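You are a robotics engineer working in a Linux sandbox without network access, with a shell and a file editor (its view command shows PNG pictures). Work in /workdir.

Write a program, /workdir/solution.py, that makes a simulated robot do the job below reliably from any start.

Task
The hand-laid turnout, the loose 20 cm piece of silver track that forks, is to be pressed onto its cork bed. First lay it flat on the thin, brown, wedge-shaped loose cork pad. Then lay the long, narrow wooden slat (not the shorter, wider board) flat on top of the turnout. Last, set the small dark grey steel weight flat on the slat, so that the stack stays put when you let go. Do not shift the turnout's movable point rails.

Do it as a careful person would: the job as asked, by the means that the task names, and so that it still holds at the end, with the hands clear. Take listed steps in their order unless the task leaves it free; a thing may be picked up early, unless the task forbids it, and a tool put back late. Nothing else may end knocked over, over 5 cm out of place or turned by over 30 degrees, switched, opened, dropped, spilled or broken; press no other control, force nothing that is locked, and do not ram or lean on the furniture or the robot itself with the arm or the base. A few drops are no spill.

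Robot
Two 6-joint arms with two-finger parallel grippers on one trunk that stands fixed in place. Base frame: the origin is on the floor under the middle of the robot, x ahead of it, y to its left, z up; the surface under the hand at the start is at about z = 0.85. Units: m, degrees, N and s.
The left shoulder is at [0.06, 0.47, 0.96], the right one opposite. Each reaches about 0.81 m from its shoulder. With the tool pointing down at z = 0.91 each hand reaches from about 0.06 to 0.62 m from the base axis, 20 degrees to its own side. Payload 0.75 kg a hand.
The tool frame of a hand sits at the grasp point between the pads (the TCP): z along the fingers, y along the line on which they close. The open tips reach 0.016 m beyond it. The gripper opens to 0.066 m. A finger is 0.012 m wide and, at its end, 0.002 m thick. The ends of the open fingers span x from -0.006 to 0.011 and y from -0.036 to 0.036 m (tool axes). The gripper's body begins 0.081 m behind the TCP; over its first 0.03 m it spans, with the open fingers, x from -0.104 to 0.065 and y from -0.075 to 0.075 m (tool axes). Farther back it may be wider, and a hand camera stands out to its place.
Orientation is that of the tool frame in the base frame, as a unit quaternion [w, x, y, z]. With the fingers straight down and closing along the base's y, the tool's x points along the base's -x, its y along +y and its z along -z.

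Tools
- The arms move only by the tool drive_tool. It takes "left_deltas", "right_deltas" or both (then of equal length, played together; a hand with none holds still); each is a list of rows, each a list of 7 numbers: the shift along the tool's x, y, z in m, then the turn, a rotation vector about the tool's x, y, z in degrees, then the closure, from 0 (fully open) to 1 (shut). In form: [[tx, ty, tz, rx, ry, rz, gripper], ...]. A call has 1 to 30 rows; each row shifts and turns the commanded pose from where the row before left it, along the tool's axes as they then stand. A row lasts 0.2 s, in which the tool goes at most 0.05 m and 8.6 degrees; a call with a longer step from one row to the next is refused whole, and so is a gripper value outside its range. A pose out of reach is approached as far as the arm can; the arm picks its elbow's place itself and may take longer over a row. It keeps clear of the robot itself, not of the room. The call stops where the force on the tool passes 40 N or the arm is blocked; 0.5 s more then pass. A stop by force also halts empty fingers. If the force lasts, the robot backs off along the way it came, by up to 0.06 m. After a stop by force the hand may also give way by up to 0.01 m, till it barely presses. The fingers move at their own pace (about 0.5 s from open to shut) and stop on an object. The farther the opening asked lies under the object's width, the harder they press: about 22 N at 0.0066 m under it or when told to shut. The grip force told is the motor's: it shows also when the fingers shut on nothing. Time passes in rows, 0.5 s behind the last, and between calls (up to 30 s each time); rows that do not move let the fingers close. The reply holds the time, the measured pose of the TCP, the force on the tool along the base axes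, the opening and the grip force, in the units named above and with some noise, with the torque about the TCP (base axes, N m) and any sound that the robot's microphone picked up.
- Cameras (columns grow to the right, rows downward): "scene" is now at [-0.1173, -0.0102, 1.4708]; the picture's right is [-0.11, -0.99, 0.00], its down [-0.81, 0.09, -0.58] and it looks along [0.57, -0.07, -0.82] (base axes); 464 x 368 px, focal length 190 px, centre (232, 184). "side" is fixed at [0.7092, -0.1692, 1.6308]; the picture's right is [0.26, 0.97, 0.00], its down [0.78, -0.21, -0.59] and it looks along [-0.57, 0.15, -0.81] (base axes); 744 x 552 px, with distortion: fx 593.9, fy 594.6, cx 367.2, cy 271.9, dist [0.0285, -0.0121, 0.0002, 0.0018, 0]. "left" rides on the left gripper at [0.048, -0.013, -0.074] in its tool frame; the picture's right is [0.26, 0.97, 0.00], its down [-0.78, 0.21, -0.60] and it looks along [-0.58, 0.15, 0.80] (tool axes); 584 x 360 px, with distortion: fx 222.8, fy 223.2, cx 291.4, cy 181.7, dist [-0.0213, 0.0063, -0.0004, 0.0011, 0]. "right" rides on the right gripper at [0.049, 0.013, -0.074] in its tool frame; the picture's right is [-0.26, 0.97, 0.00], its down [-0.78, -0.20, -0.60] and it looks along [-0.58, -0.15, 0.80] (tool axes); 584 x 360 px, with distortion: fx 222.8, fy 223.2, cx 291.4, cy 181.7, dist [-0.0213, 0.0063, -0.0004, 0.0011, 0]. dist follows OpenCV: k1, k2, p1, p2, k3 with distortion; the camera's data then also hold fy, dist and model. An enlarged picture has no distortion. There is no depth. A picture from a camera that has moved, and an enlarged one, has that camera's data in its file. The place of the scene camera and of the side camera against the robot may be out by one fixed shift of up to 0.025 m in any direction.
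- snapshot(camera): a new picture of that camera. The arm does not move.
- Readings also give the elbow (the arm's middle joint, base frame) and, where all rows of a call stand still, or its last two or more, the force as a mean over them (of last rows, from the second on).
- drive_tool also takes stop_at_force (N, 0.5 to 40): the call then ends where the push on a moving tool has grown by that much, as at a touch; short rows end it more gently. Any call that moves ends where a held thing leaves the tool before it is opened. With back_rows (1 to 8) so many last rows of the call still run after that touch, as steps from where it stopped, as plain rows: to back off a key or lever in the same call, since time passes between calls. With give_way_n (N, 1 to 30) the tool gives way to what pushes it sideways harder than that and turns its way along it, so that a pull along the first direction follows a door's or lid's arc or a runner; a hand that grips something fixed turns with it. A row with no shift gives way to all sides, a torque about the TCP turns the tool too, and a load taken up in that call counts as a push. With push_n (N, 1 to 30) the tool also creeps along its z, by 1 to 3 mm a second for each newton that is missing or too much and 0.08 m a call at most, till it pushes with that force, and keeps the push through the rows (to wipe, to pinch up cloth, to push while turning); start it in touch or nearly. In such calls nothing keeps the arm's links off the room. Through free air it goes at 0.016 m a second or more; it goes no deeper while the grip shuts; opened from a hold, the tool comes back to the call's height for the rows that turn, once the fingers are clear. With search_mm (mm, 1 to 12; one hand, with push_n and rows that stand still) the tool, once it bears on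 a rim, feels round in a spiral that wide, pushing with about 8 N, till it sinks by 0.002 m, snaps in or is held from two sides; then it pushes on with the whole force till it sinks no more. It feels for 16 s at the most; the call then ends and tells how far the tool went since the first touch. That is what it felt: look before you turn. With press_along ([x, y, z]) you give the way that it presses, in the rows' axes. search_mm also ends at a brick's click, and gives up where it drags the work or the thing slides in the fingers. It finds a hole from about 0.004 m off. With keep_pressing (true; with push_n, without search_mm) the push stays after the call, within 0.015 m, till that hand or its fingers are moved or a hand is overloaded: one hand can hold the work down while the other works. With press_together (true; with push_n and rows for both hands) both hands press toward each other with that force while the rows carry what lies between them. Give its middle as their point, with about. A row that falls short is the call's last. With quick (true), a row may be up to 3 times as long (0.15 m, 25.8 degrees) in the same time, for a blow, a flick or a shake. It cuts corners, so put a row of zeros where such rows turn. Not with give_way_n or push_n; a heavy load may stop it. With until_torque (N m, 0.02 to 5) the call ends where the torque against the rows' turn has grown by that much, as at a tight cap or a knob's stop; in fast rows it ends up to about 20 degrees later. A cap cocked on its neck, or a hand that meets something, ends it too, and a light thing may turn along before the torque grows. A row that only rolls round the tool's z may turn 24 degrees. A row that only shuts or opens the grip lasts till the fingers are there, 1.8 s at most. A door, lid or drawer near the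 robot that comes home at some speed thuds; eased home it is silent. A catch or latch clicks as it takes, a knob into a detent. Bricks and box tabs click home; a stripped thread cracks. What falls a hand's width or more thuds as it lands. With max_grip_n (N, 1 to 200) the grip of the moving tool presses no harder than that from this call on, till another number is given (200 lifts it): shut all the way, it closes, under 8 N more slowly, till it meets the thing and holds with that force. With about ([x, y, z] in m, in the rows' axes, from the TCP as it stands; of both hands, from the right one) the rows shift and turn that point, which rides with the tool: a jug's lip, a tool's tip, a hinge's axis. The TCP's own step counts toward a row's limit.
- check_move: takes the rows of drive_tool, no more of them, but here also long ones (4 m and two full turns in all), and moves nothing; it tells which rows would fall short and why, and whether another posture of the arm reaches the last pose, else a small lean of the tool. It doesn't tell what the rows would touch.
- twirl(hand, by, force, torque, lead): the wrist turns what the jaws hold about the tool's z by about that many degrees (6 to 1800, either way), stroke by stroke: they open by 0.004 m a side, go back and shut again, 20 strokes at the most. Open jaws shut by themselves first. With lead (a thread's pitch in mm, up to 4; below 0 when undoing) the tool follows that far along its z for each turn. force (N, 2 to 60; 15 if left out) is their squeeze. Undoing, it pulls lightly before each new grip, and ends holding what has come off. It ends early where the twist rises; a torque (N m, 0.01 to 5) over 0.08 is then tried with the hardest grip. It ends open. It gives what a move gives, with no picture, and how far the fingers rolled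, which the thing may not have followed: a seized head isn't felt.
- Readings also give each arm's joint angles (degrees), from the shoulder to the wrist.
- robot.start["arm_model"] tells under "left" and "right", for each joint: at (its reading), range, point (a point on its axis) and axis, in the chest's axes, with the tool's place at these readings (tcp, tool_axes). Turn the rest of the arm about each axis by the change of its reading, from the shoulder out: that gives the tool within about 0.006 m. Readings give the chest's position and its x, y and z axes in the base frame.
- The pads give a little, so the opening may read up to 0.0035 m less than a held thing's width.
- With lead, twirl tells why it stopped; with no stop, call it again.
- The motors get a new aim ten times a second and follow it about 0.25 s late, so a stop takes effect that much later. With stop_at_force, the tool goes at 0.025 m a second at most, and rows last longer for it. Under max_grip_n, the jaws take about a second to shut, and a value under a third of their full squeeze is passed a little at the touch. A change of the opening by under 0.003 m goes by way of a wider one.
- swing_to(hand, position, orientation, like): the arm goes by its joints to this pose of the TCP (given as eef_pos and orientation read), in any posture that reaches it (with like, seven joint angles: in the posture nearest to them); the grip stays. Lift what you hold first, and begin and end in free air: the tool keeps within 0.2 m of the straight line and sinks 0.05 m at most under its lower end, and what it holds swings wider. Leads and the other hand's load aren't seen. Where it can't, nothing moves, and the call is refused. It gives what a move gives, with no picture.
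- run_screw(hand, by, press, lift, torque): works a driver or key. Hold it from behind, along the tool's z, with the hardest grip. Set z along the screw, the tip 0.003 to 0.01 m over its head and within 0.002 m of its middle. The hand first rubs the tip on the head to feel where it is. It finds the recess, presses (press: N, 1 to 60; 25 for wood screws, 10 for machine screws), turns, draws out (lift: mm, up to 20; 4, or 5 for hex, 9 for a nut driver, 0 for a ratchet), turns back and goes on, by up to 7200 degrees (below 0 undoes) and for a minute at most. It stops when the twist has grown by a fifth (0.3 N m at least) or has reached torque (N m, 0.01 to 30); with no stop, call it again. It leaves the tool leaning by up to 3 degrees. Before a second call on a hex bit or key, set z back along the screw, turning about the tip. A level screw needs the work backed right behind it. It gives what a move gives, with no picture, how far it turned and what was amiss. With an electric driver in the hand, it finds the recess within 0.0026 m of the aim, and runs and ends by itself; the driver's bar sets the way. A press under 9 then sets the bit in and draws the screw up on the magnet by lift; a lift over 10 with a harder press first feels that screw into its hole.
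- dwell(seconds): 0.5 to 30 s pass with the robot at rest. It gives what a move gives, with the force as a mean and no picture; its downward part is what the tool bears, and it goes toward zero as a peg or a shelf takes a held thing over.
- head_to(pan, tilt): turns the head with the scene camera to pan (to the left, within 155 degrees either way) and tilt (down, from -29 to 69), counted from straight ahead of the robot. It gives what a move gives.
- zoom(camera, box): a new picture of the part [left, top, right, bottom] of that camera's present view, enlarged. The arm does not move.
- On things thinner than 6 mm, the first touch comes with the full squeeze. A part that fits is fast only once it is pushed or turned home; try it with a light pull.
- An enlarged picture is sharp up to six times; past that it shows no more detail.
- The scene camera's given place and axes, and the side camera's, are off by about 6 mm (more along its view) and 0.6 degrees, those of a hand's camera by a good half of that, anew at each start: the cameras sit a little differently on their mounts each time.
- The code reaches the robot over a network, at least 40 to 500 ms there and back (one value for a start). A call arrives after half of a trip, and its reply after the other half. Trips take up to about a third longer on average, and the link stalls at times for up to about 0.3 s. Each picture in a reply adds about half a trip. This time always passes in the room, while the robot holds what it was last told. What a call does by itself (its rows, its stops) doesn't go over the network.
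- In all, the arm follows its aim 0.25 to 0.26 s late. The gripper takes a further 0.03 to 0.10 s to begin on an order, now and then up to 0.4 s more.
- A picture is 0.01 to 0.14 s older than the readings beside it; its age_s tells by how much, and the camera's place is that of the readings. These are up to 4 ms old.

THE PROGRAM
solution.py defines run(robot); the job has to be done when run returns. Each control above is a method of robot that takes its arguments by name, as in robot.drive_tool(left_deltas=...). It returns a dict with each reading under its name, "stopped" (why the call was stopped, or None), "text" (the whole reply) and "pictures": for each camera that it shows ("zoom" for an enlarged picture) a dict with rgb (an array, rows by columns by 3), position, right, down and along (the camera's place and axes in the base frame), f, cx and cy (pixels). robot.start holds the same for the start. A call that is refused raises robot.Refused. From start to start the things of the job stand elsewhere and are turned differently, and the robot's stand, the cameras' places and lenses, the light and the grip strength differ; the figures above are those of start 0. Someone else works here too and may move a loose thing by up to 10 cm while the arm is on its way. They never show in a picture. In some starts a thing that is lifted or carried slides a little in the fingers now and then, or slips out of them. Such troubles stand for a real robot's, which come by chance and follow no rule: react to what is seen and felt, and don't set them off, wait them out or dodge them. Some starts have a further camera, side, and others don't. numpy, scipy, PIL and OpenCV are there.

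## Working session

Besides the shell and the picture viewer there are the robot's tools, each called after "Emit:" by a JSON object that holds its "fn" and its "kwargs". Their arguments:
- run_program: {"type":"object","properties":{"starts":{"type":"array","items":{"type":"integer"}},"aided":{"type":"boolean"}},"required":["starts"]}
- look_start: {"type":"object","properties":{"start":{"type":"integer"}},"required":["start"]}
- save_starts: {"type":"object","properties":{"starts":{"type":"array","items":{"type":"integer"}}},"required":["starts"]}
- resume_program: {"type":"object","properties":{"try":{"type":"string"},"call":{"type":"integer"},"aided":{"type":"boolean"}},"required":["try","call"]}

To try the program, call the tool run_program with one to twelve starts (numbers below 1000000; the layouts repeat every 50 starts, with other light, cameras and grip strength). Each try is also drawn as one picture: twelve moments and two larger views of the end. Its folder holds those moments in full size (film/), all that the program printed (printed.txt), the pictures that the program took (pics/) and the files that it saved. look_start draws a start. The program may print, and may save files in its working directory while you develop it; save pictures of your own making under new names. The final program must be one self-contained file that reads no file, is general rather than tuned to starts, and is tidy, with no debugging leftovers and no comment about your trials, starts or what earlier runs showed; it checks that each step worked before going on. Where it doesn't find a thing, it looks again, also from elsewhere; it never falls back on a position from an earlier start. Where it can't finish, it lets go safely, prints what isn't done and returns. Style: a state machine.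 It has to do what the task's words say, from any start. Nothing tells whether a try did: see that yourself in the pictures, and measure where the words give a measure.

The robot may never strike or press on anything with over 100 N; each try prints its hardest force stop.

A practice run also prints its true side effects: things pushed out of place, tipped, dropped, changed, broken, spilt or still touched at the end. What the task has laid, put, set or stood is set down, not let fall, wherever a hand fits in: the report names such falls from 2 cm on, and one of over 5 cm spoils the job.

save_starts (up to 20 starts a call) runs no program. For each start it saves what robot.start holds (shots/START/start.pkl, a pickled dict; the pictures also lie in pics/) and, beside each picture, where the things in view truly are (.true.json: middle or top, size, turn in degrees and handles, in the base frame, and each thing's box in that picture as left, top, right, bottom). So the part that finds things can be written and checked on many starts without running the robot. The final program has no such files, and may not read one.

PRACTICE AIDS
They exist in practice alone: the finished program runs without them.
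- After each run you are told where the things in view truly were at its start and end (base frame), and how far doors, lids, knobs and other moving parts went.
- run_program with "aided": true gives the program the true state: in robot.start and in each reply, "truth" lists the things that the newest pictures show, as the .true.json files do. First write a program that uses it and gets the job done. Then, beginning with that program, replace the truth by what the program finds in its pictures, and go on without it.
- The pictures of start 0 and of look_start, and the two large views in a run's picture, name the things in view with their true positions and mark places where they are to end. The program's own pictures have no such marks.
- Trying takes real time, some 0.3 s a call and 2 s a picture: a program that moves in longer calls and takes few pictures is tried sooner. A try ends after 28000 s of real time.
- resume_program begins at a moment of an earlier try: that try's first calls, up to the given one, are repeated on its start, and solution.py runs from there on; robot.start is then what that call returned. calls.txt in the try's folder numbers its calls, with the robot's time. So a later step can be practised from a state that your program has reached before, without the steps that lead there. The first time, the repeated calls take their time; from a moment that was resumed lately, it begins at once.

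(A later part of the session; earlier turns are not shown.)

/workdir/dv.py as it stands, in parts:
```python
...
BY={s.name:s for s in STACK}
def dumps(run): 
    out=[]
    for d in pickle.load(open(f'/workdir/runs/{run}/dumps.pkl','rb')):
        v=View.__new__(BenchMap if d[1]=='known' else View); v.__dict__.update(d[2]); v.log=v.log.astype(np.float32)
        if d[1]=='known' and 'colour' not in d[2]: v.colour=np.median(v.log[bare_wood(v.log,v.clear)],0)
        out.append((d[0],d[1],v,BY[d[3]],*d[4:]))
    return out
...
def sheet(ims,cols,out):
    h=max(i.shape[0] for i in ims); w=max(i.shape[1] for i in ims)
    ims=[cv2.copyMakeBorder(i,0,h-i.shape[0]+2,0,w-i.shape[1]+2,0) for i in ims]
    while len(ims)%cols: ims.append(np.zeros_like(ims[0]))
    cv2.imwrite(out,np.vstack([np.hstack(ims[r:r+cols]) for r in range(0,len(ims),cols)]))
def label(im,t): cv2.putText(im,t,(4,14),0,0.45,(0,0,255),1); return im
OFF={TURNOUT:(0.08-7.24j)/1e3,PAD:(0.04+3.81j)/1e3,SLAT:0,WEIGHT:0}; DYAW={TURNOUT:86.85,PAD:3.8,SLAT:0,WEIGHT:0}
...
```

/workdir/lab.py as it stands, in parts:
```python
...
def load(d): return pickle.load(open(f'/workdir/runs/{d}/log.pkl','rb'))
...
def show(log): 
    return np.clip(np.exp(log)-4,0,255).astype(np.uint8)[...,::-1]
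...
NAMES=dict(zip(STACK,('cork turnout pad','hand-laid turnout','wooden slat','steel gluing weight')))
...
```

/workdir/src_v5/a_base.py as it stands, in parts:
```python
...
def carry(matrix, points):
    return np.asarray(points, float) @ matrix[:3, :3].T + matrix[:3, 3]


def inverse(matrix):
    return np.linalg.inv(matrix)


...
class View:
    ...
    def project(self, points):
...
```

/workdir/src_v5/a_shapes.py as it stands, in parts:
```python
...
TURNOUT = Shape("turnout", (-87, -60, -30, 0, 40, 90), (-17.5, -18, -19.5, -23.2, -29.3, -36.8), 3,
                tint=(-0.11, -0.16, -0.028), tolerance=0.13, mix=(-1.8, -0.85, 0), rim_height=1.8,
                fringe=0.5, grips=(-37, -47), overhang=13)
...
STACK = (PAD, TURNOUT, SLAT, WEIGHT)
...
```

```bash
cd /workdir; cat > t47.py <<'E'
import sys,pickle,numpy as np
L=pickle.load(open(f'runs/{sys.argv[1]}/log.pkl','rb'))
last=None
for i,(n,k,o) in enumerate(L):
    tt={t['name']:t for t in o.get('truth') or []}
    if tt:
        s=' '.join('%s %s %.1f'%(nm[:5],np.round(1e3*np.array(tt[nm]['centre']),1),tt[nm].get('yaw',0)) for nm in ('hand-laid turnout','cork turnout pad','wooden slat','steel gluing weight') if nm in tt)
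        s+=' blades %s bar %s'%(tt.get('point blades',{}).get('now'),tt.get('throw bar',{}).get('now'))
        if s!=last: print(i,n,k.get('camera'),'%.0f'%o.get('t',0),s)
        last=s
E
python3 t47.py 016_start2; sed -n 120,330p runs/016_start2/trace.txt | grep -v -e look -e find
```

```text
0 start None 0 hand- [359. -60. 851.] -90.0 cork  [ 307. -247.  851.] -102.0 woode [454. 108. 852.] -75.0 steel [369. 104. 860.] 73.0 blades 0.0 bar 0.0
21 drive_tool None 45 hand- [359. -61. 851.] -90.0 cork  [ 307. -247.  851.] -102.0 woode [454. 108. 852.] -75.0 steel [369. 104. 860.] 73.0 blades 0.0 bar 0.0
22 drive_tool None 46 hand- [359. -61. 851.] -91.0 cork  [ 307. -247.  851.] -102.0 woode [454. 108. 852.] -75.0 steel [369. 104. 860.] 73.0 blades 0.0 bar 0.0
23 drive_tool None 48 hand- [360. -60. 871.] -90.0 cork  [ 307. -247.  851.] -102.0 woode [454. 108. 852.] -75.0 steel [369. 104. 860.] 73.0 blades 0.0 bar 0.0
25 drive_tool None 53 hand- [ 343. -283.  874.] 175.0 cork  [ 307. -247.  851.] -102.0 woode [454. 108. 852.] -75.0 steel [369. 104. 860.] 73.0 blades 0.0 bar 0.0
27 drive_tool None 56 hand- [ 298. -253.  873.] 174.0 cork  [ 307. -247.  851.] -102.0 woode [454. 108. 852.] -75.0 steel [369. 104. 860.] 73.0 blades 0.0 bar 0.0
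28 drive_tool None 57 hand- [ 296. -252.  865.] 175.0 cork  [ 307. -247.  851.] -102.0 woode [454. 108. 852.] -75.0 steel [369. 104. 860.] 73.0 blades 0.0 bar 0.0
30 drive_tool None 59 hand- [ 296. -251.  859.] 174.0 cork  [ 307. -247.  851.] -102.0 woode [454. 108. 852.] -75.0 steel [369. 104. 860.] 73.0 blades 0.0 bar 0.0
31 drive_tool None 60 hand- [ 296. -252.  858.] 174.0 cork  [ 307. -247.  851.] -102.0 woode [454. 108. 852.] -75.0 steel [369. 104. 860.] 73.0 blades 0.0 bar 0.0
32 drive_tool None 62 hand- [ 294. -252.  857.] 174.0 cork  [ 307. -247.  851.] -102.0 woode [454. 108. 852.] -75.0 steel [369. 104. 860.] 73.0 blades 0.0 bar 0.0
33 drive_tool None 63 hand- [ 294. -251.  856.] 174.0 cork  [ 307. -247.  851.] -102.0 woode [454. 108. 852.] -75.0 steel [369. 104. 860.] 73.0 blades 0.0 bar 0.0
34 drive_tool None 64 hand- [ 294. -252.  855.] 174.0 cork  [ 307. -247.  851.] -102.0 woode [454. 108. 852.] -75.0 steel [369. 104. 860.] 73.0 blades 0.0 bar 0.0
35 drive_tool None 65 hand- [ 294. -252.  854.] 174.0 cork  [ 307. -247.  851.] -102.0 woode [454. 108. 852.] -75.0 steel [369. 104. 860.] 73.0 blades 0.0 bar 0.0
36 drive_tool None 66 hand- [ 293. -251.  854.] 175.0 cork  [ 307. -247.  851.] -102.0 woode [454. 108. 852.] -75.0 steel [369. 104. 860.] 73.0 blades 0.0 bar 0.0
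60 drive_tool None 103 hand- [ 293. -251.  854.] 175.0 cork  [ 307. -247.  851.] -102.0 woode [455. 108. 852.] -75.0 steel [369. 104. 860.] 73.0 blades 0.0 bar 0.0
62 drive_tool None 106 hand- [ 293. -251.  854.] 175.0 cork  [ 307. -247.  851.] -102.0 woode [454. 109. 874.] -75.0 steel [369. 104. 860.] 73.0 blades 0.0 bar 0.0
64 drive_tool None 110 hand- [ 293. -251.  854.] 175.0 cork  [ 307. -247.  851.] -102.0 woode [299.  15. 891.] -90.0 steel [369. 104. 860.] 73.0 blades 0.0 bar 0.0
65 drive_tool None 112 hand- [ 293. -251.  854.] 175.0 cork  [ 307. -247.  851.] -102.0 woode [299.  13. 863.] -90.0 steel [369. 104. 860.] 73.0 blades 0.0 bar 0.0
66 snapshot left 0 hand- [ 293. -251.  854.] 175.0 cork  [ 307. -247.  851.] -102.0 woode [298.  13. 863.] -90.0 steel [369. 104. 860.] 73.0 blades 0.0 bar 0.0
67 drive_tool None 114 hand- [ 293. -251.  854.] 175.0 cork  [ 307. -247.  851.] -102.0 woode [295.  15. 854.] -90.0 steel [369. 104. 860.] 73.0 blades 0.0 bar 0.0
68 drive_tool None 115 hand- [ 293. -251.  854.] 175.0 cork  [ 307. -247.  851.] -102.0 woode [296.  16. 853.] -90.0 steel [369. 104. 860.] 73.0 blades 0.0 bar 0.0
69 drive_tool None 116 hand- [ 293. -251.  854.] 175.0 cork  [ 307. -247.  851.] -102.0 woode [296.  15. 852.] -90.0 steel [369. 104. 860.] 73.0 blades 0.0 bar 0.0
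96 drive_tool None 158 hand- [ 293. -251.  854.] 175.0 cork  [ 307. -247.  851.] -102.0 woode [299.  15. 852.] -90.0 steel [369. 104. 860.] 73.0 blades 0.0 bar 0.0
98 drive_tool None 161 hand- [ 293. -251.  854.] 175.0 cork  [ 307. -247.  851.] -102.0 woode [299.  14. 874.] -90.0 steel [369. 104. 860.] 73.0 blades 0.0 bar 0.0
99 snapshot right 0 hand- [ 293. -251.  854.] 175.0 cork  [ 307. -247.  851.] -102.0 woode [299.  15. 875.] -90.0 steel [369. 104. 860.] 73.0 blades 0.0 bar 0.0
100 drive_tool None 166 hand- [ 293. -251.  854.] 175.0 cork  [ 307. -247.  851.] -102.0 woode [ 344. -282.  881.] -99.0 steel [369. 104. 860.] 73.0 blades 0.0 bar 0.0
102 drive_tool None 170 hand- [ 293. -251.  854.] 175.0 cork  [ 307. -247.  851.] -102.0 woode [ 301. -250.  881.] -99.0 steel [369. 104. 860.] 73.0 blades 0.0 bar 0.0
103 drive_tool None 171 hand- [ 293. -251.  854.] 175.0 cork  [ 307. -247.  851.] -102.0 woode [ 300. -250.  869.] -98.0 steel [369. 104. 860.] 73.0 blades 0.0 bar 0.0
105 drive_tool None 173 hand- [ 293. -251.  854.] 175.0 cork  [ 307. -247.  851.] -102.0 woode [ 299. -251.  863.] -98.0 steel [369. 104. 860.] 73.0 blades 0.0 bar 0.0
106 drive_tool None 174 hand- [ 293. -251.  854.] 175.0 cork  [ 307. -247.  851.] -102.0 woode [ 300. -251.  862.] -99.0 steel [369. 104. 860.] 73.0 blades 0.0 bar 0.0
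107 drive_tool None 176 hand- [ 293. -251.  854.] 175.0 cork  [ 307. -247.  851.] -102.0 woode [ 301. -250.  861.] -99.0 steel [369. 104. 860.] 73.0 blades 0.0 bar 0.0
108 drive_tool None 177 hand- [ 293. -251.  854.] 175.0 cork  [ 307. -247.  851.] -102.0 woode [ 301. -250.  858.] -99.0 steel [369. 104. 860.] 73.0 blades 0.0 bar 0.0
109 drive_tool None 178 hand- [ 293. -252.  854.] 175.0 cork  [ 307. -247.  851.] -102.0 woode [ 301. -251.  858.] -98.0 steel [369. 104. 860.] 73.0 blades 0.0 bar 0.0
110 drive_tool None 179 hand- [ 294. -252.  854.] 175.0 cork  [ 307. -247.  851.] -102.0 woode [ 301. -251.  858.] -98.0 steel [369. 104. 860.] 73.0 blades 0.0 bar 0.0
111 drive_tool None 180 hand- [ 294. -252.  854.] 175.0 cork  [ 307. -247.  851.] -102.0 woode [ 301. -251.  857.] -98.0 steel [369. 104. 860.] 73.0 blades 0.0 bar 0.0
112 drive_tool None 181 hand- [ 294. -251.  854.] 175.0 cork  [ 307. -246.  851.] -102.0 woode [ 302. -250.  857.] -98.0 steel [369. 104. 860.] 73.0 blades 0.0 bar 0.0
113 drive_tool None 182 hand- [ 295. -251.  854.] 175.0 cork  [ 307. -246.  851.] -102.0 woode [ 302. -250.  857.] -98.0 steel [369. 104. 860.] 73.0 blades 0.0 bar 0.0
114 drive_tool None 184 hand- [ 294. -251.  854.] 175.0 cork  [ 307. -246.  851.] -102.0 woode [ 302. -250.  858.] -98.0 steel [369. 104. 860.] 73.0 blades 0.0 bar 0.0
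131 drive_tool None 213 hand- [ 294. -251.  854.] 175.0 cork  [ 307. -246.  851.] -102.0 woode [ 302. -250.  858.] -98.0 steel [366. 105. 860.] 73.0 blades 0.0 bar 0.0
133 drive_tool None 216 hand- [ 294. -251.  854.] 175.0 cork  [ 307. -246.  851.] -102.0 woode [ 302. -250.  858.] -98.0 steel [366. 105. 879.] 73.0 blades 0.0 bar 0.0
135 drive_tool None 220 hand- [ 294. -251.  854.] 175.0 cork  [ 307. -246.  851.] -102.0 woode [ 302. -250.  858.] -98.0 steel [345.  54. 860.] 75.0 blades 0.0 bar 0.0
154 drive_tool None 250 hand- [ 294. -251.  854.] 175.0 cork  [ 307. -246.  851.] -102.0 woode [ 302. -250.  858.] -98.0 steel [344.  54. 860.] 75.0 blades 0.0 bar 0.0
156 drive_tool None 252 hand- [ 294. -251.  854.] 175.0 cork  [ 307. -246.  851.] -102.0 woode [ 302. -250.  858.] -98.0 steel [342.  52. 875.] 75.0 blades 0.0 bar 0.0
158 drive_tool None 258 hand- [ 294. -251.  854.] 175.0 cork  [ 307. -246.  851.] -102.0 woode [ 302. -250.  858.] -98.0 steel [ 346. -281.  889.] 82.0 blades 0.0 bar 0.0
160 drive_tool None 261 hand- [ 294. -251.  854.] 175.0 cork  [ 307. -246.  851.] -102.0 woode [ 302. -250.  858.] -98.0 steel [ 301. -251.  890.] 82.0 blades 0.0 bar 0.0
161 drive_tool None 262 hand- [ 294. -251.  854.] 175.0 cork  [ 307. -246.  851.] -102.0 woode [ 302. -250.  858.] -98.0 steel [ 301. -250.  881.] 82.0 blades 0.0 bar 0.0
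163 drive_tool None 265 hand- [ 294. -251.  854.] 175.0 cork  [ 307. -246.  851.] -102.0 woode [ 302. -250.  858.] -98.0 steel [ 302. -250.  875.] 82.0 blades 0.0 bar 0.0
164 drive_tool None 266 hand- [ 294. -251.  854.] 175.0 cork  [ 307. -246.  851.] -102.0 woode [ 302. -250.  858.] -98.0 steel [ 303. -249.  875.] 82.0 blades 0.0 bar 0.0
165 drive_tool None 267 hand- [ 294. -251.  854.] 175.0 cork  [ 307. -246.  851.] -102.0 woode [ 302. -250.  858.] -98.0 steel [ 303. -248.  873.] 82.0 blades 0.0 bar 0.0
166 drive_tool None 268 hand- [ 294. -251.  854.] 175.0 cork  [ 307. -246.  851.] -102.0 woode [ 302. -250.  858.] -98.0 steel [ 302. -248.  871.] 82.0 blades 0.0 bar 0.0
167 drive_tool None 270 hand- [ 295. -251.  854.] 175.0 cork  [ 308. -246.  851.] -102.0 woode [ 302. -250.  858.] -98.0 steel [ 303. -248.  871.] 82.0 blades 0.2 bar 0.0003
168 drive_tool None 271 hand- [ 295. -251.  854.] 175.0 cork  [ 308. -246.  851.] -102.0 woode [ 303. -250.  858.] -98.0 steel [ 303. -248.  870.] 82.0 blades 0.4 bar 0.0006
169 drive_tool None 272 hand- [ 295. -251.  854.] 175.0 cork  [ 308. -246.  851.] -102.0 woode [ 303. -250.  858.] -99.0 steel [ 304. -248.  870.] 82.0 blades 0.4 bar 0.0007
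170 drive_tool None 273 hand- [ 296. -251.  854.] 175.0 cork  [ 308. -246.  851.] -102.0 woode [ 303. -249.  857.] -99.0 steel [ 304. -248.  870.] 82.0 blades 0.5 bar 0.0008
171 drive_tool None 274 hand- [ 296. -250.  854.] 175.0 cork  [ 308. -246.  851.] -102.0 woode [ 304. -249.  857.] -99.0 steel [ 305. -247.  870.] 82.0 blades 0.6 bar 0.0009
172 drive_tool None 276 hand- [ 296. -250.  854.] 175.0 cork  [ 308. -246.  851.] -102.0 woode [ 304. -249.  858.] -99.0 steel [ 305. -247.  870.] 82.0 blades 0.6 bar 0.0009
 90 149.3    down -0.6 [0.07 0.25 0.32] [-0.12 -0.19  0.09]
 91 150.6    rub 0.1 -0.4
 92 151.5    down -1.6 [0.77 0.45 0.12] [-0.03 -0.11  0.09]
 93 152.8    rub 0.0 0.1
 94 154.9    down -2.6 [ 1.37  0.55 -0.07] [ 0.13 -0.27  0.09]
 95 156.2    rub 3.2 0.5
 96 157.9    pinch 7 31.3 8.8
 97 158.9    squeeze 30.8 31.0
 97 158.9    grasped [2.28 0.55 0.14] [ 0.29 -0.28  0.25]
 99 160.8 transport
 99 160.8    way 0.51 direct 1.19 -120j 0.5
 99 160.8    way 0.30 direct 0.30 0j 0.5
 99 160.8    way 0.30 direct 0.30 0j 0.5
 99 160.8    travel [30, 30, 30]
101 166.4    confirm turnout [-2.03  2.55  0.55] score 0.86 share 0.29
101 166.4    way 0.05 direct 0.05 0j 0.5
101 166.4    travel [30, 30, 30]
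104 170.7    settle [  1.23  -0.72 -13.94] [-0.17  0.32 -0.04]
105 173.3    settle [ 1.52 -0.12 -7.8 ] [ 0.03 -0.27 -0.36]
106 174.3    settle [ 0.91  0.77 -7.4 ] [ 0.2  -0.12  0.21]
106 174.3 set_down
107 175.5    down 4.9 [0.68 0.94 6.22] [ 0.1  -0.23 -0.21]
108 176.7    down 3.3 [0.09 0.35 3.21] [ 0.1  -0.23 -0.21]
109 177.7    down 2.1 [-0.11  0.05  2.61] [ 0.02 -0.14  0.2 ]
110 178.7    down 1.1 [0.09 0.05 2.31] [ 0.02 -0.14  0.2 ]
111 179.9    down 0.1 [0.29 0.05 1.91] [ 0.02 -0.14  0.2 ]
112 181.1    down -0.9 [0.79 0.45 1.71] [ 0.09 -0.23  0.2 ]
113 182.3    down -1.9 [0.99 0.75 1.52] [ 0.24 -0.4   0.2 ]
113 182.3    landed [1.11 0.82 1.5 ] [ 0.24 -0.4   0.2 ]
113 182.3 let_go
116 188.0 survey
118 188.0 decide
118 188.0 PLAN weight left offset 0.0 flip 180 pitch 0 spot [0.32 0.   0.85] 75 cost 8.5
118 188.0 approach
120 197.2    confirm weight [ 0.97 -0.97  0.17] score 0.91 share 1.00
122 200.3    confirm weight [ 1.05 -1.05  0.17] score 0.90 share 1.00
122 200.3    settle [  0.22   0.55 -29.56] [-0.02 -0.01  0.06]
123 202.1    settle [  0.03   0.28 -24.27] [-0.11 -0.08  0.05]
123 202.1 grasp
124 203.5    down 20.3 [ 0.06 -0.3  20.76] [ 0.11  0.08 -0.05]
125 204.9    down 16.3 [-0.06 -0.03 15.24] [ 0.02  0.01 -0.04]
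126 206.3    down 11.2 [-0.07  0.35 11.94] [ 0.02  0.01 -0.03]
127 207.7    down 7.5 [-0.08  0.93  8.1 ] [-0.16 -0.13 -0.03]
128 208.9    down 5.0 [1.3  0.39 4.4 ] [-0.24 -0.03 -0.02]
129 210.1    down 2.7 [ 2.2  -1.    4.49] [-0.33 -0.1  -0.03]
130 211.3    down 1.7 [-1.12  1.86 -1.34] [ 0.23  0.3  -0.02]
131 213.3    pinch 7 24.8 5.1
132 214.6    squeeze 24.4 31.9
132 214.6    grasped [-1.11  1.76 -1.85] [ 0.14  0.23 -0.02]
134 216.4 transport
134 216.4    way 0.11 direct 0.11 0j 0.5
134 216.4    travel [24, 24, 24]
135 220.0 TROUBLE left arm: stopped in row 8 (left hand): the held thing left the tool; the commanded pose is now the measured one
135 220.0 recover
135 220.0 let_go
138 225.2 survey
140 225.2 decide
140 225.2 PLAN weight right offset 0.0 flip 0 pitch 16 seat [ 0.31 -0.25  0.86] 82 cost 4.2
140 225.2 approach
142 232.6    confirm weight [ 0.   -0.98  0.  ] score 0.90 share 1.00
144 235.7    confirm weight [-0.38 -0.83 -0.52] score 0.86 share 1.00
144 235.7    settle [  2.66   2.07 -22.29] [ 0.57 -0.31  0.04]
145 237.6    settle [  2.35   1.35 -15.18] [ 0.88 -0.47 -0.23]
146 239.2    settle [  1.36   0.57 -20.5 ] [ 0.36 -0.13 -0.36]
147 240.4    settle [  0.16   0.19 -24.22] [ 0.06  0.06 -0.25]
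147 240.4 grasp
148 241.8    down 20.2 [-0.25 -0.58 21.53] [ 0.2  -0.03  0.33]
149 243.2    down 16.2 [-0.13 -1.46 13.8 ] [-0.26  0.23  0.12]
150 244.6    down 9.8 [-0.53 -0.73  7.5 ] [-0.33  0.2  -0.14]
151 245.8    down 4.2 [-1.52  1.27  3.71] [ 0.1   0.4  -0.26]
152 247.0    down 2.3 [-1.32  0.78  0.81] [ 0.01  0.31 -0.11]
153 248.0    down -0.2 [-0.91  0.68  0.21] [-0.    0.32 -0.18]
154 249.8    pinch 7 25.2 6.2
155 250.6    squeeze 24.5 32.4
155 250.6    grasped [ 0.49 -0.81 -3.1 ] [-0.19  0.16 -0.05]
157 252.4 transport
157 252.4    way 0.47 direct 0.68 -120j 0.5
157 252.4    way 0.33 direct 0.33 0j 0.5
157 252.4    way 0.33 direct 0.33 0j 0.5
157 252.4    travel [35, 35, 34]
159 258.4    confirm slat [ 2.4   0.07 -0.46] score 0.93 share 0.34
159 258.4    way 0.05 direct 0.05 0j 0.5
159 258.4    travel [34, 34, 34]
162 262.4    settle [  1.04   0.98 -13.2 ] [-0.02 -0.06  0.2 ]
163 265.1    settle [ 0.02  1.48 -7.26] [ 0.29 -0.39  0.07]
164 266.1    settle [-0.58  0.28 -7.07] [ 0.08  0.07 -0.19]
164 266.1 set_down
165 267.3    down 4.7 [0.48 0.83 4.97] [-0.08 -0.07  0.19]
166 268.5    down 3.1 [-0.31  0.9   3.26] [ 0.27  0.25 -0.01]
167 269.5    down 2.1 [0.59 1.11 3.07] [ 0.3  -0.19  0.18]
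168 270.7    down 1.1 [0.99 0.81 2.87] [ 0.24 -0.2  -0.23]
169 271.9    down 0.1 [1.49 0.71 1.97] [ 0.22 -0.36 -0.26]
170 273.1    down -0.9 [2.19 1.12 1.78] [ 0.28 -0.61 -0.29]
171 274.4    down -1.9 [2.49 1.42 1.79] [ 0.28 -0.76 -0.4 ]
171 274.4    landed [2.74 1.51 1.81] [ 0.28 -0.76 -0.4 ]
171 274.4 let_go
174 280.3 survey
176 280.3 report
```

```bash
cd /workdir; cat t42.py; cat lab.py | head -40; cat t45.py; python3 - <<'E'
import pickle
D=pickle.load(open('runs/016_start2/dumps.pkl','rb'))
print([(d[0],d[1],d[3]) for d in D if d[1]=='load'])
E
```

```text
from dv import *
ims=[]
for a in sys.argv[1:]:
    run,call=a.split(':')
    for d in dumps(run):
        if d[0]==int(call) and d[1]=='confirm':
            v,shape,place=d[2:5]; im=show(v.log).copy(); im[~v.clear]=im[~v.clear]//2+np.uint8([60,0,60])
            for p in v.project(carry(place@shape.face,np.stack([shape.rim.real,shape.rim.imag,0*shape.rim.real],-1))): cv2.circle(im,(int(p[0]),int(p[1])),1,(0,255,0),-1)
            ims.append(label(im,a+' '+shape.name))
sheet(ims,2,'v/a.png')
import pickle, glob, sys, time
SRC=''.join(open('/workdir/src/'+f).read() for f in sorted(__import__('os').listdir('/workdir/src')) if f[0] in 'abc' and f.endswith('.py'))
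exec(SRC)
np.set_printoptions(suppress=True, linewidth=200, precision=2)
def load(d): return pickle.load(open(f'/workdir/runs/{d}/log.pkl','rb'))
RUNS=['005_start3']+[f'006_start{k}' for k in range(4,16)]
def show(log): 
    return np.clip(np.exp(log)-4,0,255).astype(np.uint8)[...,::-1]
def ortho(log): return np.ascontiguousarray(show(log)[::-1,::-1])
NAMES=dict(zip(STACK,('cork turnout pad','hand-laid turnout','wooden slat','steel gluing weight')))
def tilted_map(L):
    views=[View(o['pictures']['zoom']) for n,k,o in L if n=='zoom'][:2]; b=BenchMap(views)
    d=camera_tilt([e for e in [b.register(View(L[0][2]['pictures'][s]),True) for s in ('left','right')] if e])
    for v in views: v.pose=pose(v.eye,turn(d)@v.pose[:3,:3])
    return views,BenchMap(views)
def note(*a,dump=None):
    if a: print(*a)
import pickle,glob,re,sys,numpy as np
NM={'turnout':'hand-laid turnout','slat':'wooden slat','weight':'steel gluing weight'}
rows=[]; F=[]
for d in sorted(sum([glob.glob(f'runs/{r}_start*') for r in sys.argv[1:]],[])):
    L=pickle.load(open(d+'/log.pkl','rb'))
    ev=[(int(m[1]),m[2]) for m in (re.match(r'\s*(\d+)\s+[\d.]+ (.*)',l) for l in open(d+'/trace.txt')) if m]
    S=[]; cur={}
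    for n,k,o in L:
        for t in o.get('truth') or []: cur[t['name']]=t
        S.append(dict(cur))
    for j,(i,l) in enumerate(ev):
        if not l.startswith('PLAN'): continue
        w=l.split(); nm=NM[w[1]]; seg=[]
        for i2,l2 in ev[j+1:]:
            if l2.startswith('PLAN') or l2=='survey': break
            seg.append((i2,l2))
        tv=[(a,b) for a,b in seg if 'travel' in b]; bad=[a for a,b in seg if 'TROUBLE' in b]
        out=[]
        for a,b in tv:
            if bad and a+1>=bad[0]: break
            t=S[a+1][nm]; out.append('%s:%.0f/%.0f'%(re.findall(r'\d+',b)[-1],1e3*(t['foot_top_z'][0]-.85),1e3*(t['foot_top_z'][1]-t['foot_top_z'][0])))
        if out: rows.append((w[1],round(float(w[4])*1e3),int(w[8]),d[5:],*out))
        for a,b in seg:
            m=re.match(r'\s*down (\S+) \[(.*?)\]',b)
            if m: F.append((float(m[2].split()[2]),float(m[1]),L[a][2][w[2]+'_ft_force'][2],L[a][2][w[2]+'_joint angles'][3],d[5:],a))
for nm in ('slat','weight'):
    print(nm); print('; '.join('o%d p%d %s'%(r[1],r[2],' '.join(r[4:])) for r in sorted(rows) if r[0]==nm))
a=np.array([f[:4] for f in F]); free=(a[:,0]>2.5)&(a[:,0]-a[:,1]<2.5)
print('free Fz',free.sum(),np.percentile(a[free,2],[0,5,50,95,99,100]))
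for lo,hi in ((2.5,4),(4,6),(6,20)):
    m=(a[:,0]-a[:,1]>lo)&(a[:,0]-a[:,1]<=hi); print(lo,hi,m.sum(),np.sort(a[m,2]).round().tolist()[::max(1,m.sum()//25)])
[(24, 'load', 'turnout'), (26, 'load', 'turnout'), (29, 'load', 'turnout'), (63, 'load', 'slat'), (66, 'load', 'slat'), (99, 'load', 'slat'), (101, 'load', 'slat'), (104, 'load', 'slat'), (134, 'load', 'weight'), (157, 'load', 'weight'), (159, 'load', 'weight'), (162, 'load', 'weight')]
```

```bash
cd /workdir; cat dv.py; cat > t48.py <<'E'
from dv import *
ims=[]
for a in sys.argv[1:]:
    run,calls=a.split(':')
    for d in dumps(run):
        if str(d[0]) in calls.split(',') and d[1]=='load':
            v,shape,place=d[2:5]; im=show(v.log).copy()
            for p in v.project(carry(place@shape.face,np.stack([shape.rim.real,shape.rim.imag,0*shape.rim.real],-1))): cv2.circle(im,(int(p[0]),int(p[1])),1,(0,255,0),-1)
            ims.append(label(im,run+':%d '%d[0]+shape.name))
sheet(ims,3,'v/a.png')
E
python3 t48.py 016_start2:24,26,29,99,101,104,157,159,162
```

```text
from lab import *
BY={s.name:s for s in STACK}
def dumps(run): 
    out=[]
    for d in pickle.load(open(f'/workdir/runs/{run}/dumps.pkl','rb')):
        v=View.__new__(BenchMap if d[1]=='known' else View); v.__dict__.update(d[2]); v.log=v.log.astype(np.float32)
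        if d[1]=='known' and 'colour' not in d[2]: v.colour=np.median(v.log[bare_wood(v.log,v.clear)],0)
        out.append((d[0],d[1],v,BY[d[3]],*d[4:]))
    return out
def patch(v,shape,place,cell=0.0004,hx=0.12,hy=0.04,outline=None):
    xs,ys=np.arange(-hx,hx,cell),np.arange(-hy,hy,cell)
    fr=place@shape.face
    val,seen=v.sample(plane_points(fr,xs,ys),v.log,v.clear)
    im=show(val).copy(); im[~seen]=im[~seen]//2+np.uint8([60,0,60])
    im=np.ascontiguousarray(im.transpose(1,0,2)[::-1])
    for pl,col in outline or []:
        c=carry(inverse(place)@pl,np.stack([shape.rim.real,shape.rim.imag,0*shape.rim.real],-1))
        for p in c: cv2.circle(im,(int((p[0]+hx)/cell),int((hy-p[1])/cell)),1,col,-1)
    return im
def sheet(ims,cols,out):
    h=max(i.shape[0] for i in ims); w=max(i.shape[1] for i in ims)
    ims=[cv2.copyMakeBorder(i,0,h-i.shape[0]+2,0,w-i.shape[1]+2,0) for i in ims]
    while len(ims)%cols: ims.append(np.zeros_like(ims[0]))
    cv2.imwrite(out,np.vstack([np.hstack(ims[r:r+cols]) for r in range(0,len(ims),cols)]))
def label(im,t): cv2.putText(im,t,(4,14),0,0.45,(0,0,255),1); return im
OFF={TURNOUT:(0.08-7.24j)/1e3,PAD:(0.04+3.81j)/1e3,SLAT:0,WEIGHT:0}; DYAW={TURNOUT:86.85,PAD:3.8,SLAT:0,WEIGHT:0}
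def cases(run):
    """dumps with the true place in the map's frame"""
    import re
    L=load(run); first={}
    for l in open(f'/workdir/runs/{run}/trace.txt'):
        m=re.search(r'searched (.*?) \(array\(\[(.*?)\]\), (?:np.float64\()?(-?[\d.]+)',l)
        if m and m[1] not in first: x,y,_=map(float,m[2].split(',')); first[m[1]]=(x+1j*y)/1e3+OFF[BY[m[1]]]*np.exp(1j*np.radians(float(m[3])))
    tr={t['name']:t for t in L[0][2]['truth']}
    m=np.array([first[s.name] for s in STACK]); t=np.array([complex(*tr[NAMES[s]]['centre'][:2]) for s in STACK])
    k=np.linalg.lstsq(np.stack([t,np.ones(4)],1),m,rcond=None)[0]
    state=[]; cur={}
    for n,kk,o in L:
        for t in o.get('truth') or []:
            for s in STACK:
                if t['name']==NAMES[s]:
                    yaw=t['yaw']+DYAW[s]+np.angle(k[0],deg=True); p=k[0]*complex(*t['centre'][:2])+k[1]-OFF[s]*np.exp(1j*np.radians(yaw))
                    cur[s]=level_pose(p.real,p.imag,t['centre'][2]-s.height/2,yaw)
        state.append(dict(cur))
    return [dict(run=run,call=d[0],kind=d[1],view=d[2],shape=d[3],guess=d[4],true=state[d[0]][d[3]],all=state[d[0]]) for d in dumps(run)]
def err(c,place):
    e=inverse(c['true'])@place; a=wrap(yaw_of(e),c['shape'].period); 
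    return e[0,3]*1e3,e[1,3]*1e3,a
def context(c):
    s,a=c['shape'],c['all']
    lower=[o for o in STACK[:STACK.index(s)] if overlap(o.footprint(a[o]),s.footprint(a[s]))]
    upper=[o for o in STACK[STACK.index(s)+1:] if overlap(o.footprint(a[o]),s.footprint(a[s]))]
    return ('on' if lower else '')+('under' if upper else '') or 'free'
```

View /workdir/v/a.png

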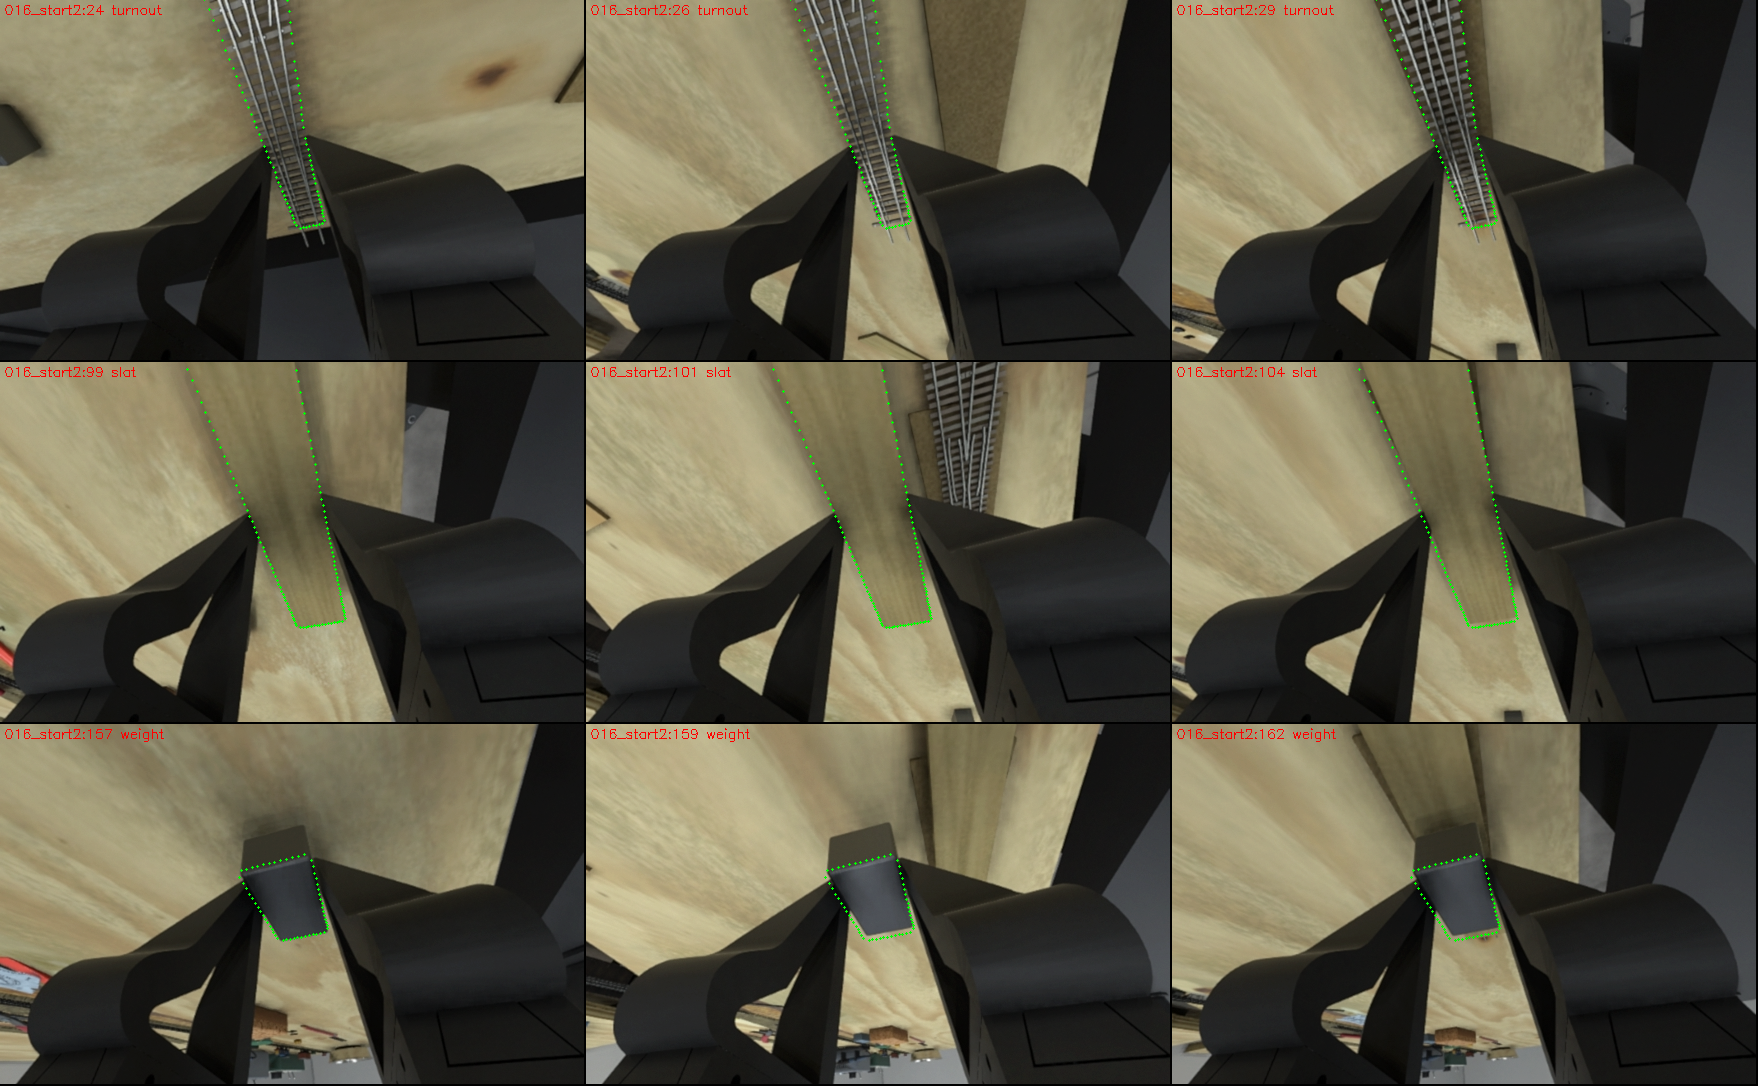

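```bash
cd /workdir; cat > t49.py <<'E'
import pickle,glob,re,sys,numpy as np
NM={'turnout':'hand-laid turnout','slat':'wooden slat','weight':'steel gluing weight'}
for d in sorted(sum([glob.glob(f'runs/{r}_start*') for r in sys.argv[1:]],[])):
    L=pickle.load(open(d+'/log.pkl','rb'))
    ev=[(int(m[1]),m[2]) for m in (re.match(r'\s*(\d+)\s+[\d.]+ (.*)',l) for l in open(d+'/trace.txt')) if m]
    S=[]; cur={}
    for n,k,o in L:
        for t in o.get('truth') or []: cur[t['name']]=t
        S.append(dict(cur))
    out=d[5:]
    for j,(i,l) in enumerate(ev):
        if l.startswith('PLAN'): w=l.split()
        if l=='set_down' and w[9]=='seat' and w[1]!='turnout':
            st=[]
            for a,b in ev[j+1:]:
                m=re.match(r'\s*down (\S+) \[(.*?)\]',b)
                if not m: break
                st.append((a,float(m[1]),*map(float,m[2].split())))
            if not st: continue
            st=np.array(st); h=np.exp(1j*np.radians(S[i]['hand-laid turnout']['yaw']+86.85))
            lat=((st[:,2]+1j*st[:,3])/h).imag
            lvl={'slat':.856,'weight':.860}[w[1]]
            foot=np.array([S[int(a)][NM[w[1]]]['foot_top_z'][0]-lvl for a in st[:,0]])*1e3
            cen=np.array([S[int(a)][NM[w[1]]]['centre'][2]-lvl-{'slat':.002,'weight':.01}[w[1]] for a in st[:,0]])*1e3
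            ref=foot if w[1]=='weight' else cen
            k=np.argmax(ref<0.6) if (ref<0.6).any() else len(st)-1
            out+=' | %s p%s bias %.1f tilt %.0f contact %.1f end %.1f/%.1f lat %+.1f'%(w[1][0],w[8],st[0,4]-cen[0],cen[0]-foot[0],st[k,4],st[-1,4],st[-1,1],lat[-1]-lat[k])
    print(out)
E
python3 t49.py 013 015 016
```

```text
013_start0 | s p0 bias -0.6 tilt 2 contact 0.4 end 0.4/-0.2 lat +0.0 | w p0 bias -0.2 tilt 0 contact 0.4 end 0.4/-0.2 lat +0.0
013_start1 | s p0 bias 2.4 tilt 0 contact 1.4 end 1.4/-1.9 lat -1.2 | w p0 bias 10.1 tilt 0 contact 4.1 end -0.3/2.7 lat +1.6 | w p0 bias 9.9 tilt 0 contact 4.0 end 0.2/1.4 lat -0.9 | w p0 bias 9.2 tilt 0 contact 3.2 end 0.0/-0.0 lat -0.4 | w p0 bias 11.0 tilt 0 contact 5.0 end 0.6/0.2 lat -0.3 | w p0 bias 13.5 tilt 0 contact 4.5 end 2.8/-0.6 lat -0.7 | w p0 bias 10.2 tilt 0 contact 1.2 end 0.4/-2.0 lat -1.1 | w p0 bias 10.1 tilt 0 contact 1.1 end -0.1/-0.6 lat +0.2 | w p0 bias 9.1 tilt 1 contact 2.1 end -0.1/0.8 lat -1.9
013_start10 | s p0 bias -5.8 tilt 5 contact 0.6 end 0.6/2.6 lat +0.0 | w p0 bias 3.8 tilt 0 contact 3.9 end 3.7/-0.1 lat +0.5
013_start11 | s p0 bias -0.0 tilt 1 contact 0.6 end 0.6/0.9 lat +0.0 | w p0 bias 0.4 tilt 0 contact 0.7 end 0.1/-1.0 lat +0.5
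013_start12 | s p16 bias 2.3 tilt 1 contact 1.7 end 0.9/-2.6 lat -0.9 | w p0 bias -0.2 tilt 0 contact 0.7 end 0.7/0.6 lat +0.0
013_start13 | s p0 bias 1.2 tilt 1 contact 1.0 end 0.5/-2.3 lat -0.1 | w p0 bias -0.3 tilt 0 contact 0.3 end 0.3/0.8 lat +0.0
013_start3 | s p24 bias -0.3 tilt 0 contact -0.1 end -0.1/-0.0 lat +0.0 | w p16 bias -0.3 tilt 0 contact 0.6 end 0.6/0.3 lat +0.0
013_start4 | s p16 bias 4.9 tilt 1 contact 7.9 end 7.9/4.8 lat +0.0 | s p16 bias 5.9 tilt 1 contact 4.9 end 0.1/-1.2 lat -1.0 | s p16 bias 5.5 tilt 1 contact 5.5 end 0.1/0.4 lat -1.0 | s p16 bias 4.7 tilt 3 contact 3.7 end 0.1/-0.6 lat +0.5 | s p16 bias 5.2 tilt 3 contact 4.0 end 0.1/-2.3 lat -0.7 | s p16 bias 6.1 tilt 0 contact 5.7 end 0.1/-1.4 lat -0.7 | s p16 bias 5.6 tilt 2 contact 4.4 end -0.1/-2.3 lat -1.6 | s p16 bias 5.9 tilt 1 contact 4.4 end 0.1/-0.5 lat +1.0
013_start5 | s p0 bias 0.2 tilt 0 contact -0.2 end -0.2/0.4 lat +0.0 | w p8 bias 0.3 tilt 0 contact 0.4 end 0.4/2.2 lat +0.0
013_start7 | s p0 bias 0.1 tilt 1 contact 0.5 end 0.5/-0.6 lat +0.0 | w p0 bias 1.8 tilt 0 contact 1.6 end 1.2/-2.6 lat -0.9
013_start8 | s p8 bias 0.0 tilt 1 contact 0.9 end -0.2/-1.5 lat +0.2 | w p0 bias 0.1 tilt 0 contact -0.0 end -0.0/0.2 lat +0.0
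013_start9 | s p0 bias -0.3 tilt 1 contact 0.7 end 0.7/0.1 lat +0.0 | w p8 bias 3.6 tilt 0 contact 3.6 end 3.1/-0.0 lat -0.2
015_start1 | s p0 bias 0.0 tilt 0 contact -0.2 end -0.2/2.4 lat +0.0 | w p8 bias -0.8 tilt 2 contact 0.6 end 0.6/3.5 lat +0.0
015_start10 | s p16 bias 2.0 tilt 5 contact 1.7 end 0.1/-3.0 lat -0.1 | w p16 bias 3.6 tilt 1 contact 4.6 end 4.1/-0.2 lat +1.9
015_start16 | s p8 bias 0.2 tilt 0 contact 0.1 end 0.1/0.3 lat +0.0 | w p0 bias 1.2 tilt 0 contact 1.3 end 0.8/-2.7 lat -0.3
015_start20 | s p0 bias 0.3 tilt 0 contact 0.4 end 0.4/0.0 lat +0.0 | w p0 bias 3.4 tilt 1 contact 4.2 end 3.5/-0.3 lat +0.9
015_start21 | s p-8 bias -0.4 tilt 1 contact 0.7 end 0.7/4.4 lat +0.0 | w p0 bias 0.1 tilt 0 contact 0.2 end 0.2/-0.5 lat +0.0
015_start23 | s p0 bias -0.5 tilt 1 contact -0.1 end -0.1/-1.6 lat +0.0 | w p0 bias 0.3 tilt 0 contact 0.2 end 0.2/1.0 lat +0.0
015_start24 | s p8 bias -0.4 tilt 1 contact -0.1 end -0.1/0.5 lat +0.0 | w p8 bias -0.1 tilt 0 contact 0.7 end 0.2/-1.0 lat +0.0
015_start26 | s p0 bias -0.2 tilt 0 contact 0.5 end 0.5/0.7 lat +0.0 | w p0 bias 0.5 tilt 0 contact 0.5 end 0.5/-0.2 lat +0.0
015_start28 | s p0 bias -0.0 tilt 0 contact 0.7 end 0.7/1.0 lat +0.0 | w p8 bias -0.3 tilt 0 contact 0.2 end 0.2/2.1 lat +0.0
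015_start4 | s p16 bias 0.4 tilt 0 contact 0.2 end 0.2/-0.3 lat +0.0 | w p8 bias 0.7 tilt 0 contact 1.2 end 0.7/0.2 lat -0.6
016_start14 | s p0 bias 0.3 tilt 0 contact -0.3 end -0.3/-0.7 lat +0.0 | w p0 bias 0.9 tilt 0 contact 0.5 end 0.5/0.4 lat +0.0
016_start15 | s p0 bias 3.1 tilt 0 contact 3.1 end 1.0/-2.4 lat +2.7 | s p0 bias 0.7 tilt 0 contact 0.7 end -0.6/-0.4 lat +1.3 | w p0 bias 0.2 tilt 0 contact -0.1 end -0.1/-0.8 lat +0.0
016_start17 | s p0 bias -0.5 tilt 0 contact 0.0 end 0.0/-0.0 lat +0.0 | w p8 bias 0.5 tilt 0 contact -0.0 end -0.0/0.7 lat +0.0
016_start18 | s p0 bias -1.1 tilt 1 contact 0.4 end 0.4/0.4 lat +0.0 | w p0 bias 2.9 tilt 0 contact 2.8 end 2.4/-0.6 lat -0.5
016_start19 | s p0 bias 0.5 tilt 0 contact -0.0 end -0.0/0.1 lat +0.0 | w p0 bias -0.2 tilt 0 contact 0.5 end 0.5/-0.1 lat +0.0
016_start2 | s p0 bias 3.2 tilt 1 contact 3.2 end 1.5/-1.9 lat +0.8 | w p16 bias 2.0 tilt 1 contact 3.3 end 1.8/-1.9 lat +2.7
016_start22 | s p8 bias 0.2 tilt 1 contact 0.1 end 0.1/-0.3 lat +0.0 | w p8 bias 0.6 tilt 0 contact 0.4 end 0.4/2.7 lat +0.0
016_start25 | s p0 bias 0.0 tilt 0 contact 0.0 end 0.0/-1.3 lat +0.0 | w p0 bias 2.1 tilt 1 contact 2.6 end 2.2/-1.6 lat -2.5
016_start27 | s p0 bias -0.3 tilt 1 contact -0.3 end -0.3/-0.2 lat +0.0 | w p0 bias -0.3 tilt 1 contact 0.1 end 0.1/-0.7 lat +0.0
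016_start29 | s p16 bias -0.4 tilt 1 contact -0.1 end -0.1/-0.1 lat +0.0 | w p0 bias 0.3 tilt 0 contact 0.1 end 0.1/-0.8 lat +0.0
016_start6 | s p0 bias -2.4 tilt 4 contact 0.6 end 0.6/0.5 lat +0.0 | w p0 bias 0.5 tilt 0 contact -0.0 end -0.0/0.1 lat +0.0
```

```bash
cd /workdir; cat > t50.py <<'E'
# collect load pictures with the true pose in the map's frame
from dv import *
import re
out=[]
for d in sorted(sum([glob.glob(f'runs/{r}_start*') for r in ('013','015','016')],[])):
    run=d[5:]; L=load(run); first={}; on=False
    for l in open(d+'/trace.txt'):
        on|='survey' in l
        m=re.search(r'find (.*?) \(array\(\[(.*?)\]\), (?:np.float64\()?(-?[\d.]+)',l)
        if on and m and m[1] not in first: x,y,_=map(float,m[2].split(',')); first[m[1]]=(x+1j*y)/1e3+OFF[BY[m[1]]]*np.exp(1j*np.radians(float(m[3])))
    tr={t['name']:t for t in L[0][2]['truth']}
    m=np.array([first[s.name] for s in STACK]); t=np.array([complex(*tr[NAMES[s]]['centre'][:2]) for s in STACK])
    k=np.linalg.lstsq(np.stack([t,np.ones(4)],1),m,rcond=None)[0]
    S=[];cur={}
    for n,kk,o in L:
        for t in o.get('truth') or []: cur[t['name']]=t
        S.append(dict(cur))
    for D in dumps(run):
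        if D[1]!='load': continue
        s=D[3]; t=S[D[0]][NAMES[s]]; yaw=t['yaw']+DYAW[s]+np.angle(k[0],deg=True); p=k[0]*complex(*t['centre'][:2])+k[1]-OFF[s]*np.exp(1j*np.radians(yaw))
        v=D[2]; v.log=v.log.astype(np.float16)
        out.append(dict(run=run,call=D[0],view=v.__dict__,shape=s.name,guess=D[4],hand=D[5],centre=np.array([p.real,p.imag,t['centre'][2]]),ft=t['foot_top_z']))
pickle.dump(out,open('loads.pkl','wb')); print(len(out))
for c in out:
    s=BY[c['shape']]; e=1e3*(carry(inverse(c['guess']),c['centre'])-(0,0,s.height/2))
    if abs(e[0])>4 or abs(e[2])>2.5 and s is not TURNOUT: print(c['run'],c['call'],s.name,e.round(1),round(1e3*(c['ft'][1]-c['ft'][0]-s.height)),end=' | ')
E
python3 t50.py
```

```text
475
013_start0 34 turnout [ 7.   0.7 -3. ] 16 | 013_start1 56 slat [ 1.2  0.7 -3.4] 1 | 013_start1 87 slat [-1.  -0.9 -2.6] 2 | 013_start1 90 slat [ 0.1 -1.1 -2.7] 1 | 013_start1 280 weight [ 0.   0.7 -2.7] 1 | 013_start10 28 turnout [ 5.7 -0.2 -7. ] 32 | 013_start10 31 turnout [ 8.   0.1 -4.2] 18 | 013_start10 172 slat [1.9 1.  5.7] 11 | 013_start10 174 slat [0.8 1.6 5.2] 11 | 013_start10 177 slat [1.3 1.1 5.3] 11 | 013_start10 207 weight [-0.5  0.2 -2.7] 1 | 013_start10 237 weight [ 0.7 -1.9 -4.5] 3 | 013_start10 240 weight [ 0.9 -1.2 -4.2] 2 | 013_start12 106 slat [  1.8  -4.8 -10.5] 2 | 013_start4 50 turnout [ 5.   1.1 -6.3] 22 | 013_start9 37 turnout [ 5.3  1.1 -3.7] 16 | 013_start9 40 turnout [ 6.2  0.6 -2.8] 16 | 013_start9 129 weight [ 15.4   0.3 -13.6] 0 | 013_start9 159 weight [-0.5  0.5 -3.5] 2 | 013_start9 162 weight [-0.3  0.  -3.1] 1 | 015_start10 52 turnout [ 6.  -0.4 -3.1] 14 | 015_start10 55 turnout [ 5.2 -0.  -3.8] 14 | 015_start10 152 slat [-1.2 -0.4 -2.9] 19 | 015_start10 155 slat [-0.8 -1.3 -3.7] 19 | 015_start10 186 weight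 [  1.6   0.5 -12.5] 0 | 015_start10 189 weight [  0.7   0.2 -12.1] 0 | 015_start10 227 weight [-0.4 -0.8 -3.8] 2 | 015_start10 230 weight [-0.4 -0.7 -3.7] 2 | 015_start20 72 turnout [ 7.6  0.4 -4.2] 19 | 015_start20 101 slat [ 1.2  1.1 -2.5] 14 | 015_start20 191 weight [ 0.5 -0.9 -3.8] 1 | 015_start20 194 weight [ 1.  -1.  -3.5] 2 | 015_start24 27 turnout [12.   0.3 -9. ] 35 | 015_start24 30 turnout [12.5  0.8 -5.5] 19 | 015_start24 132 weight [ 14.8   0.7 -13.9] 0 | 015_start28 31 turnout [ 4.9  0.3 -2.4] 13 | 015_start28 33 turnout [ 4.6  1.4 -2.8] 14 | 015_start28 36 turnout [ 4.4  1.3 -2.7] 13 | 016_start15 107 slat [ 0.3  0.1 -3.1] 1 | 016_start15 110 slat [ 0.5  0.8 -3.4] 2 | 016_start15 136 slat [ 1.4  0.4 -3.3] 2 | 016_start15 139 slat [ 1.2  0.6 -3.3] 2 | 016_start17 27 turnout [ 4.2 -0.6 -2.8] 17 | 016_start17 53 slat [-0.4  0.2 -2.9] 1 | 016_start18 151 weight [-1.3 -0.4 -3.4] 1 | 016_start18 154 weight [-1.9 -0.7 -2.8] 1 | 016_start19 96 slat [ 1.8  1.  -2.6] 1 | 016_start2 26 turnout [ 6.8 -0.6 -4. ] 18 | 016_start2 29 turnout [ 7.  -0.5 -3.4] 18 | 016_start2 66 slat [-0.3  1.3 -4.2] 1 | 016_start2 104 slat [ 0.6  0.6 -2.9] 0 | 016_start22 42 turnout [ 4.4 -0.2 -2.7] 14 | 016_start25 141 weight [-0.4 -1.1 -2.6] 0 | 016_start27 30 turnout [11.1  0.7 -4.8] 23 | 016_start27 33 turnout [10.4  0.2 -4.7] 22 | 016_start6 131 slat [2.4 0.3 3.4] 8 | 
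```

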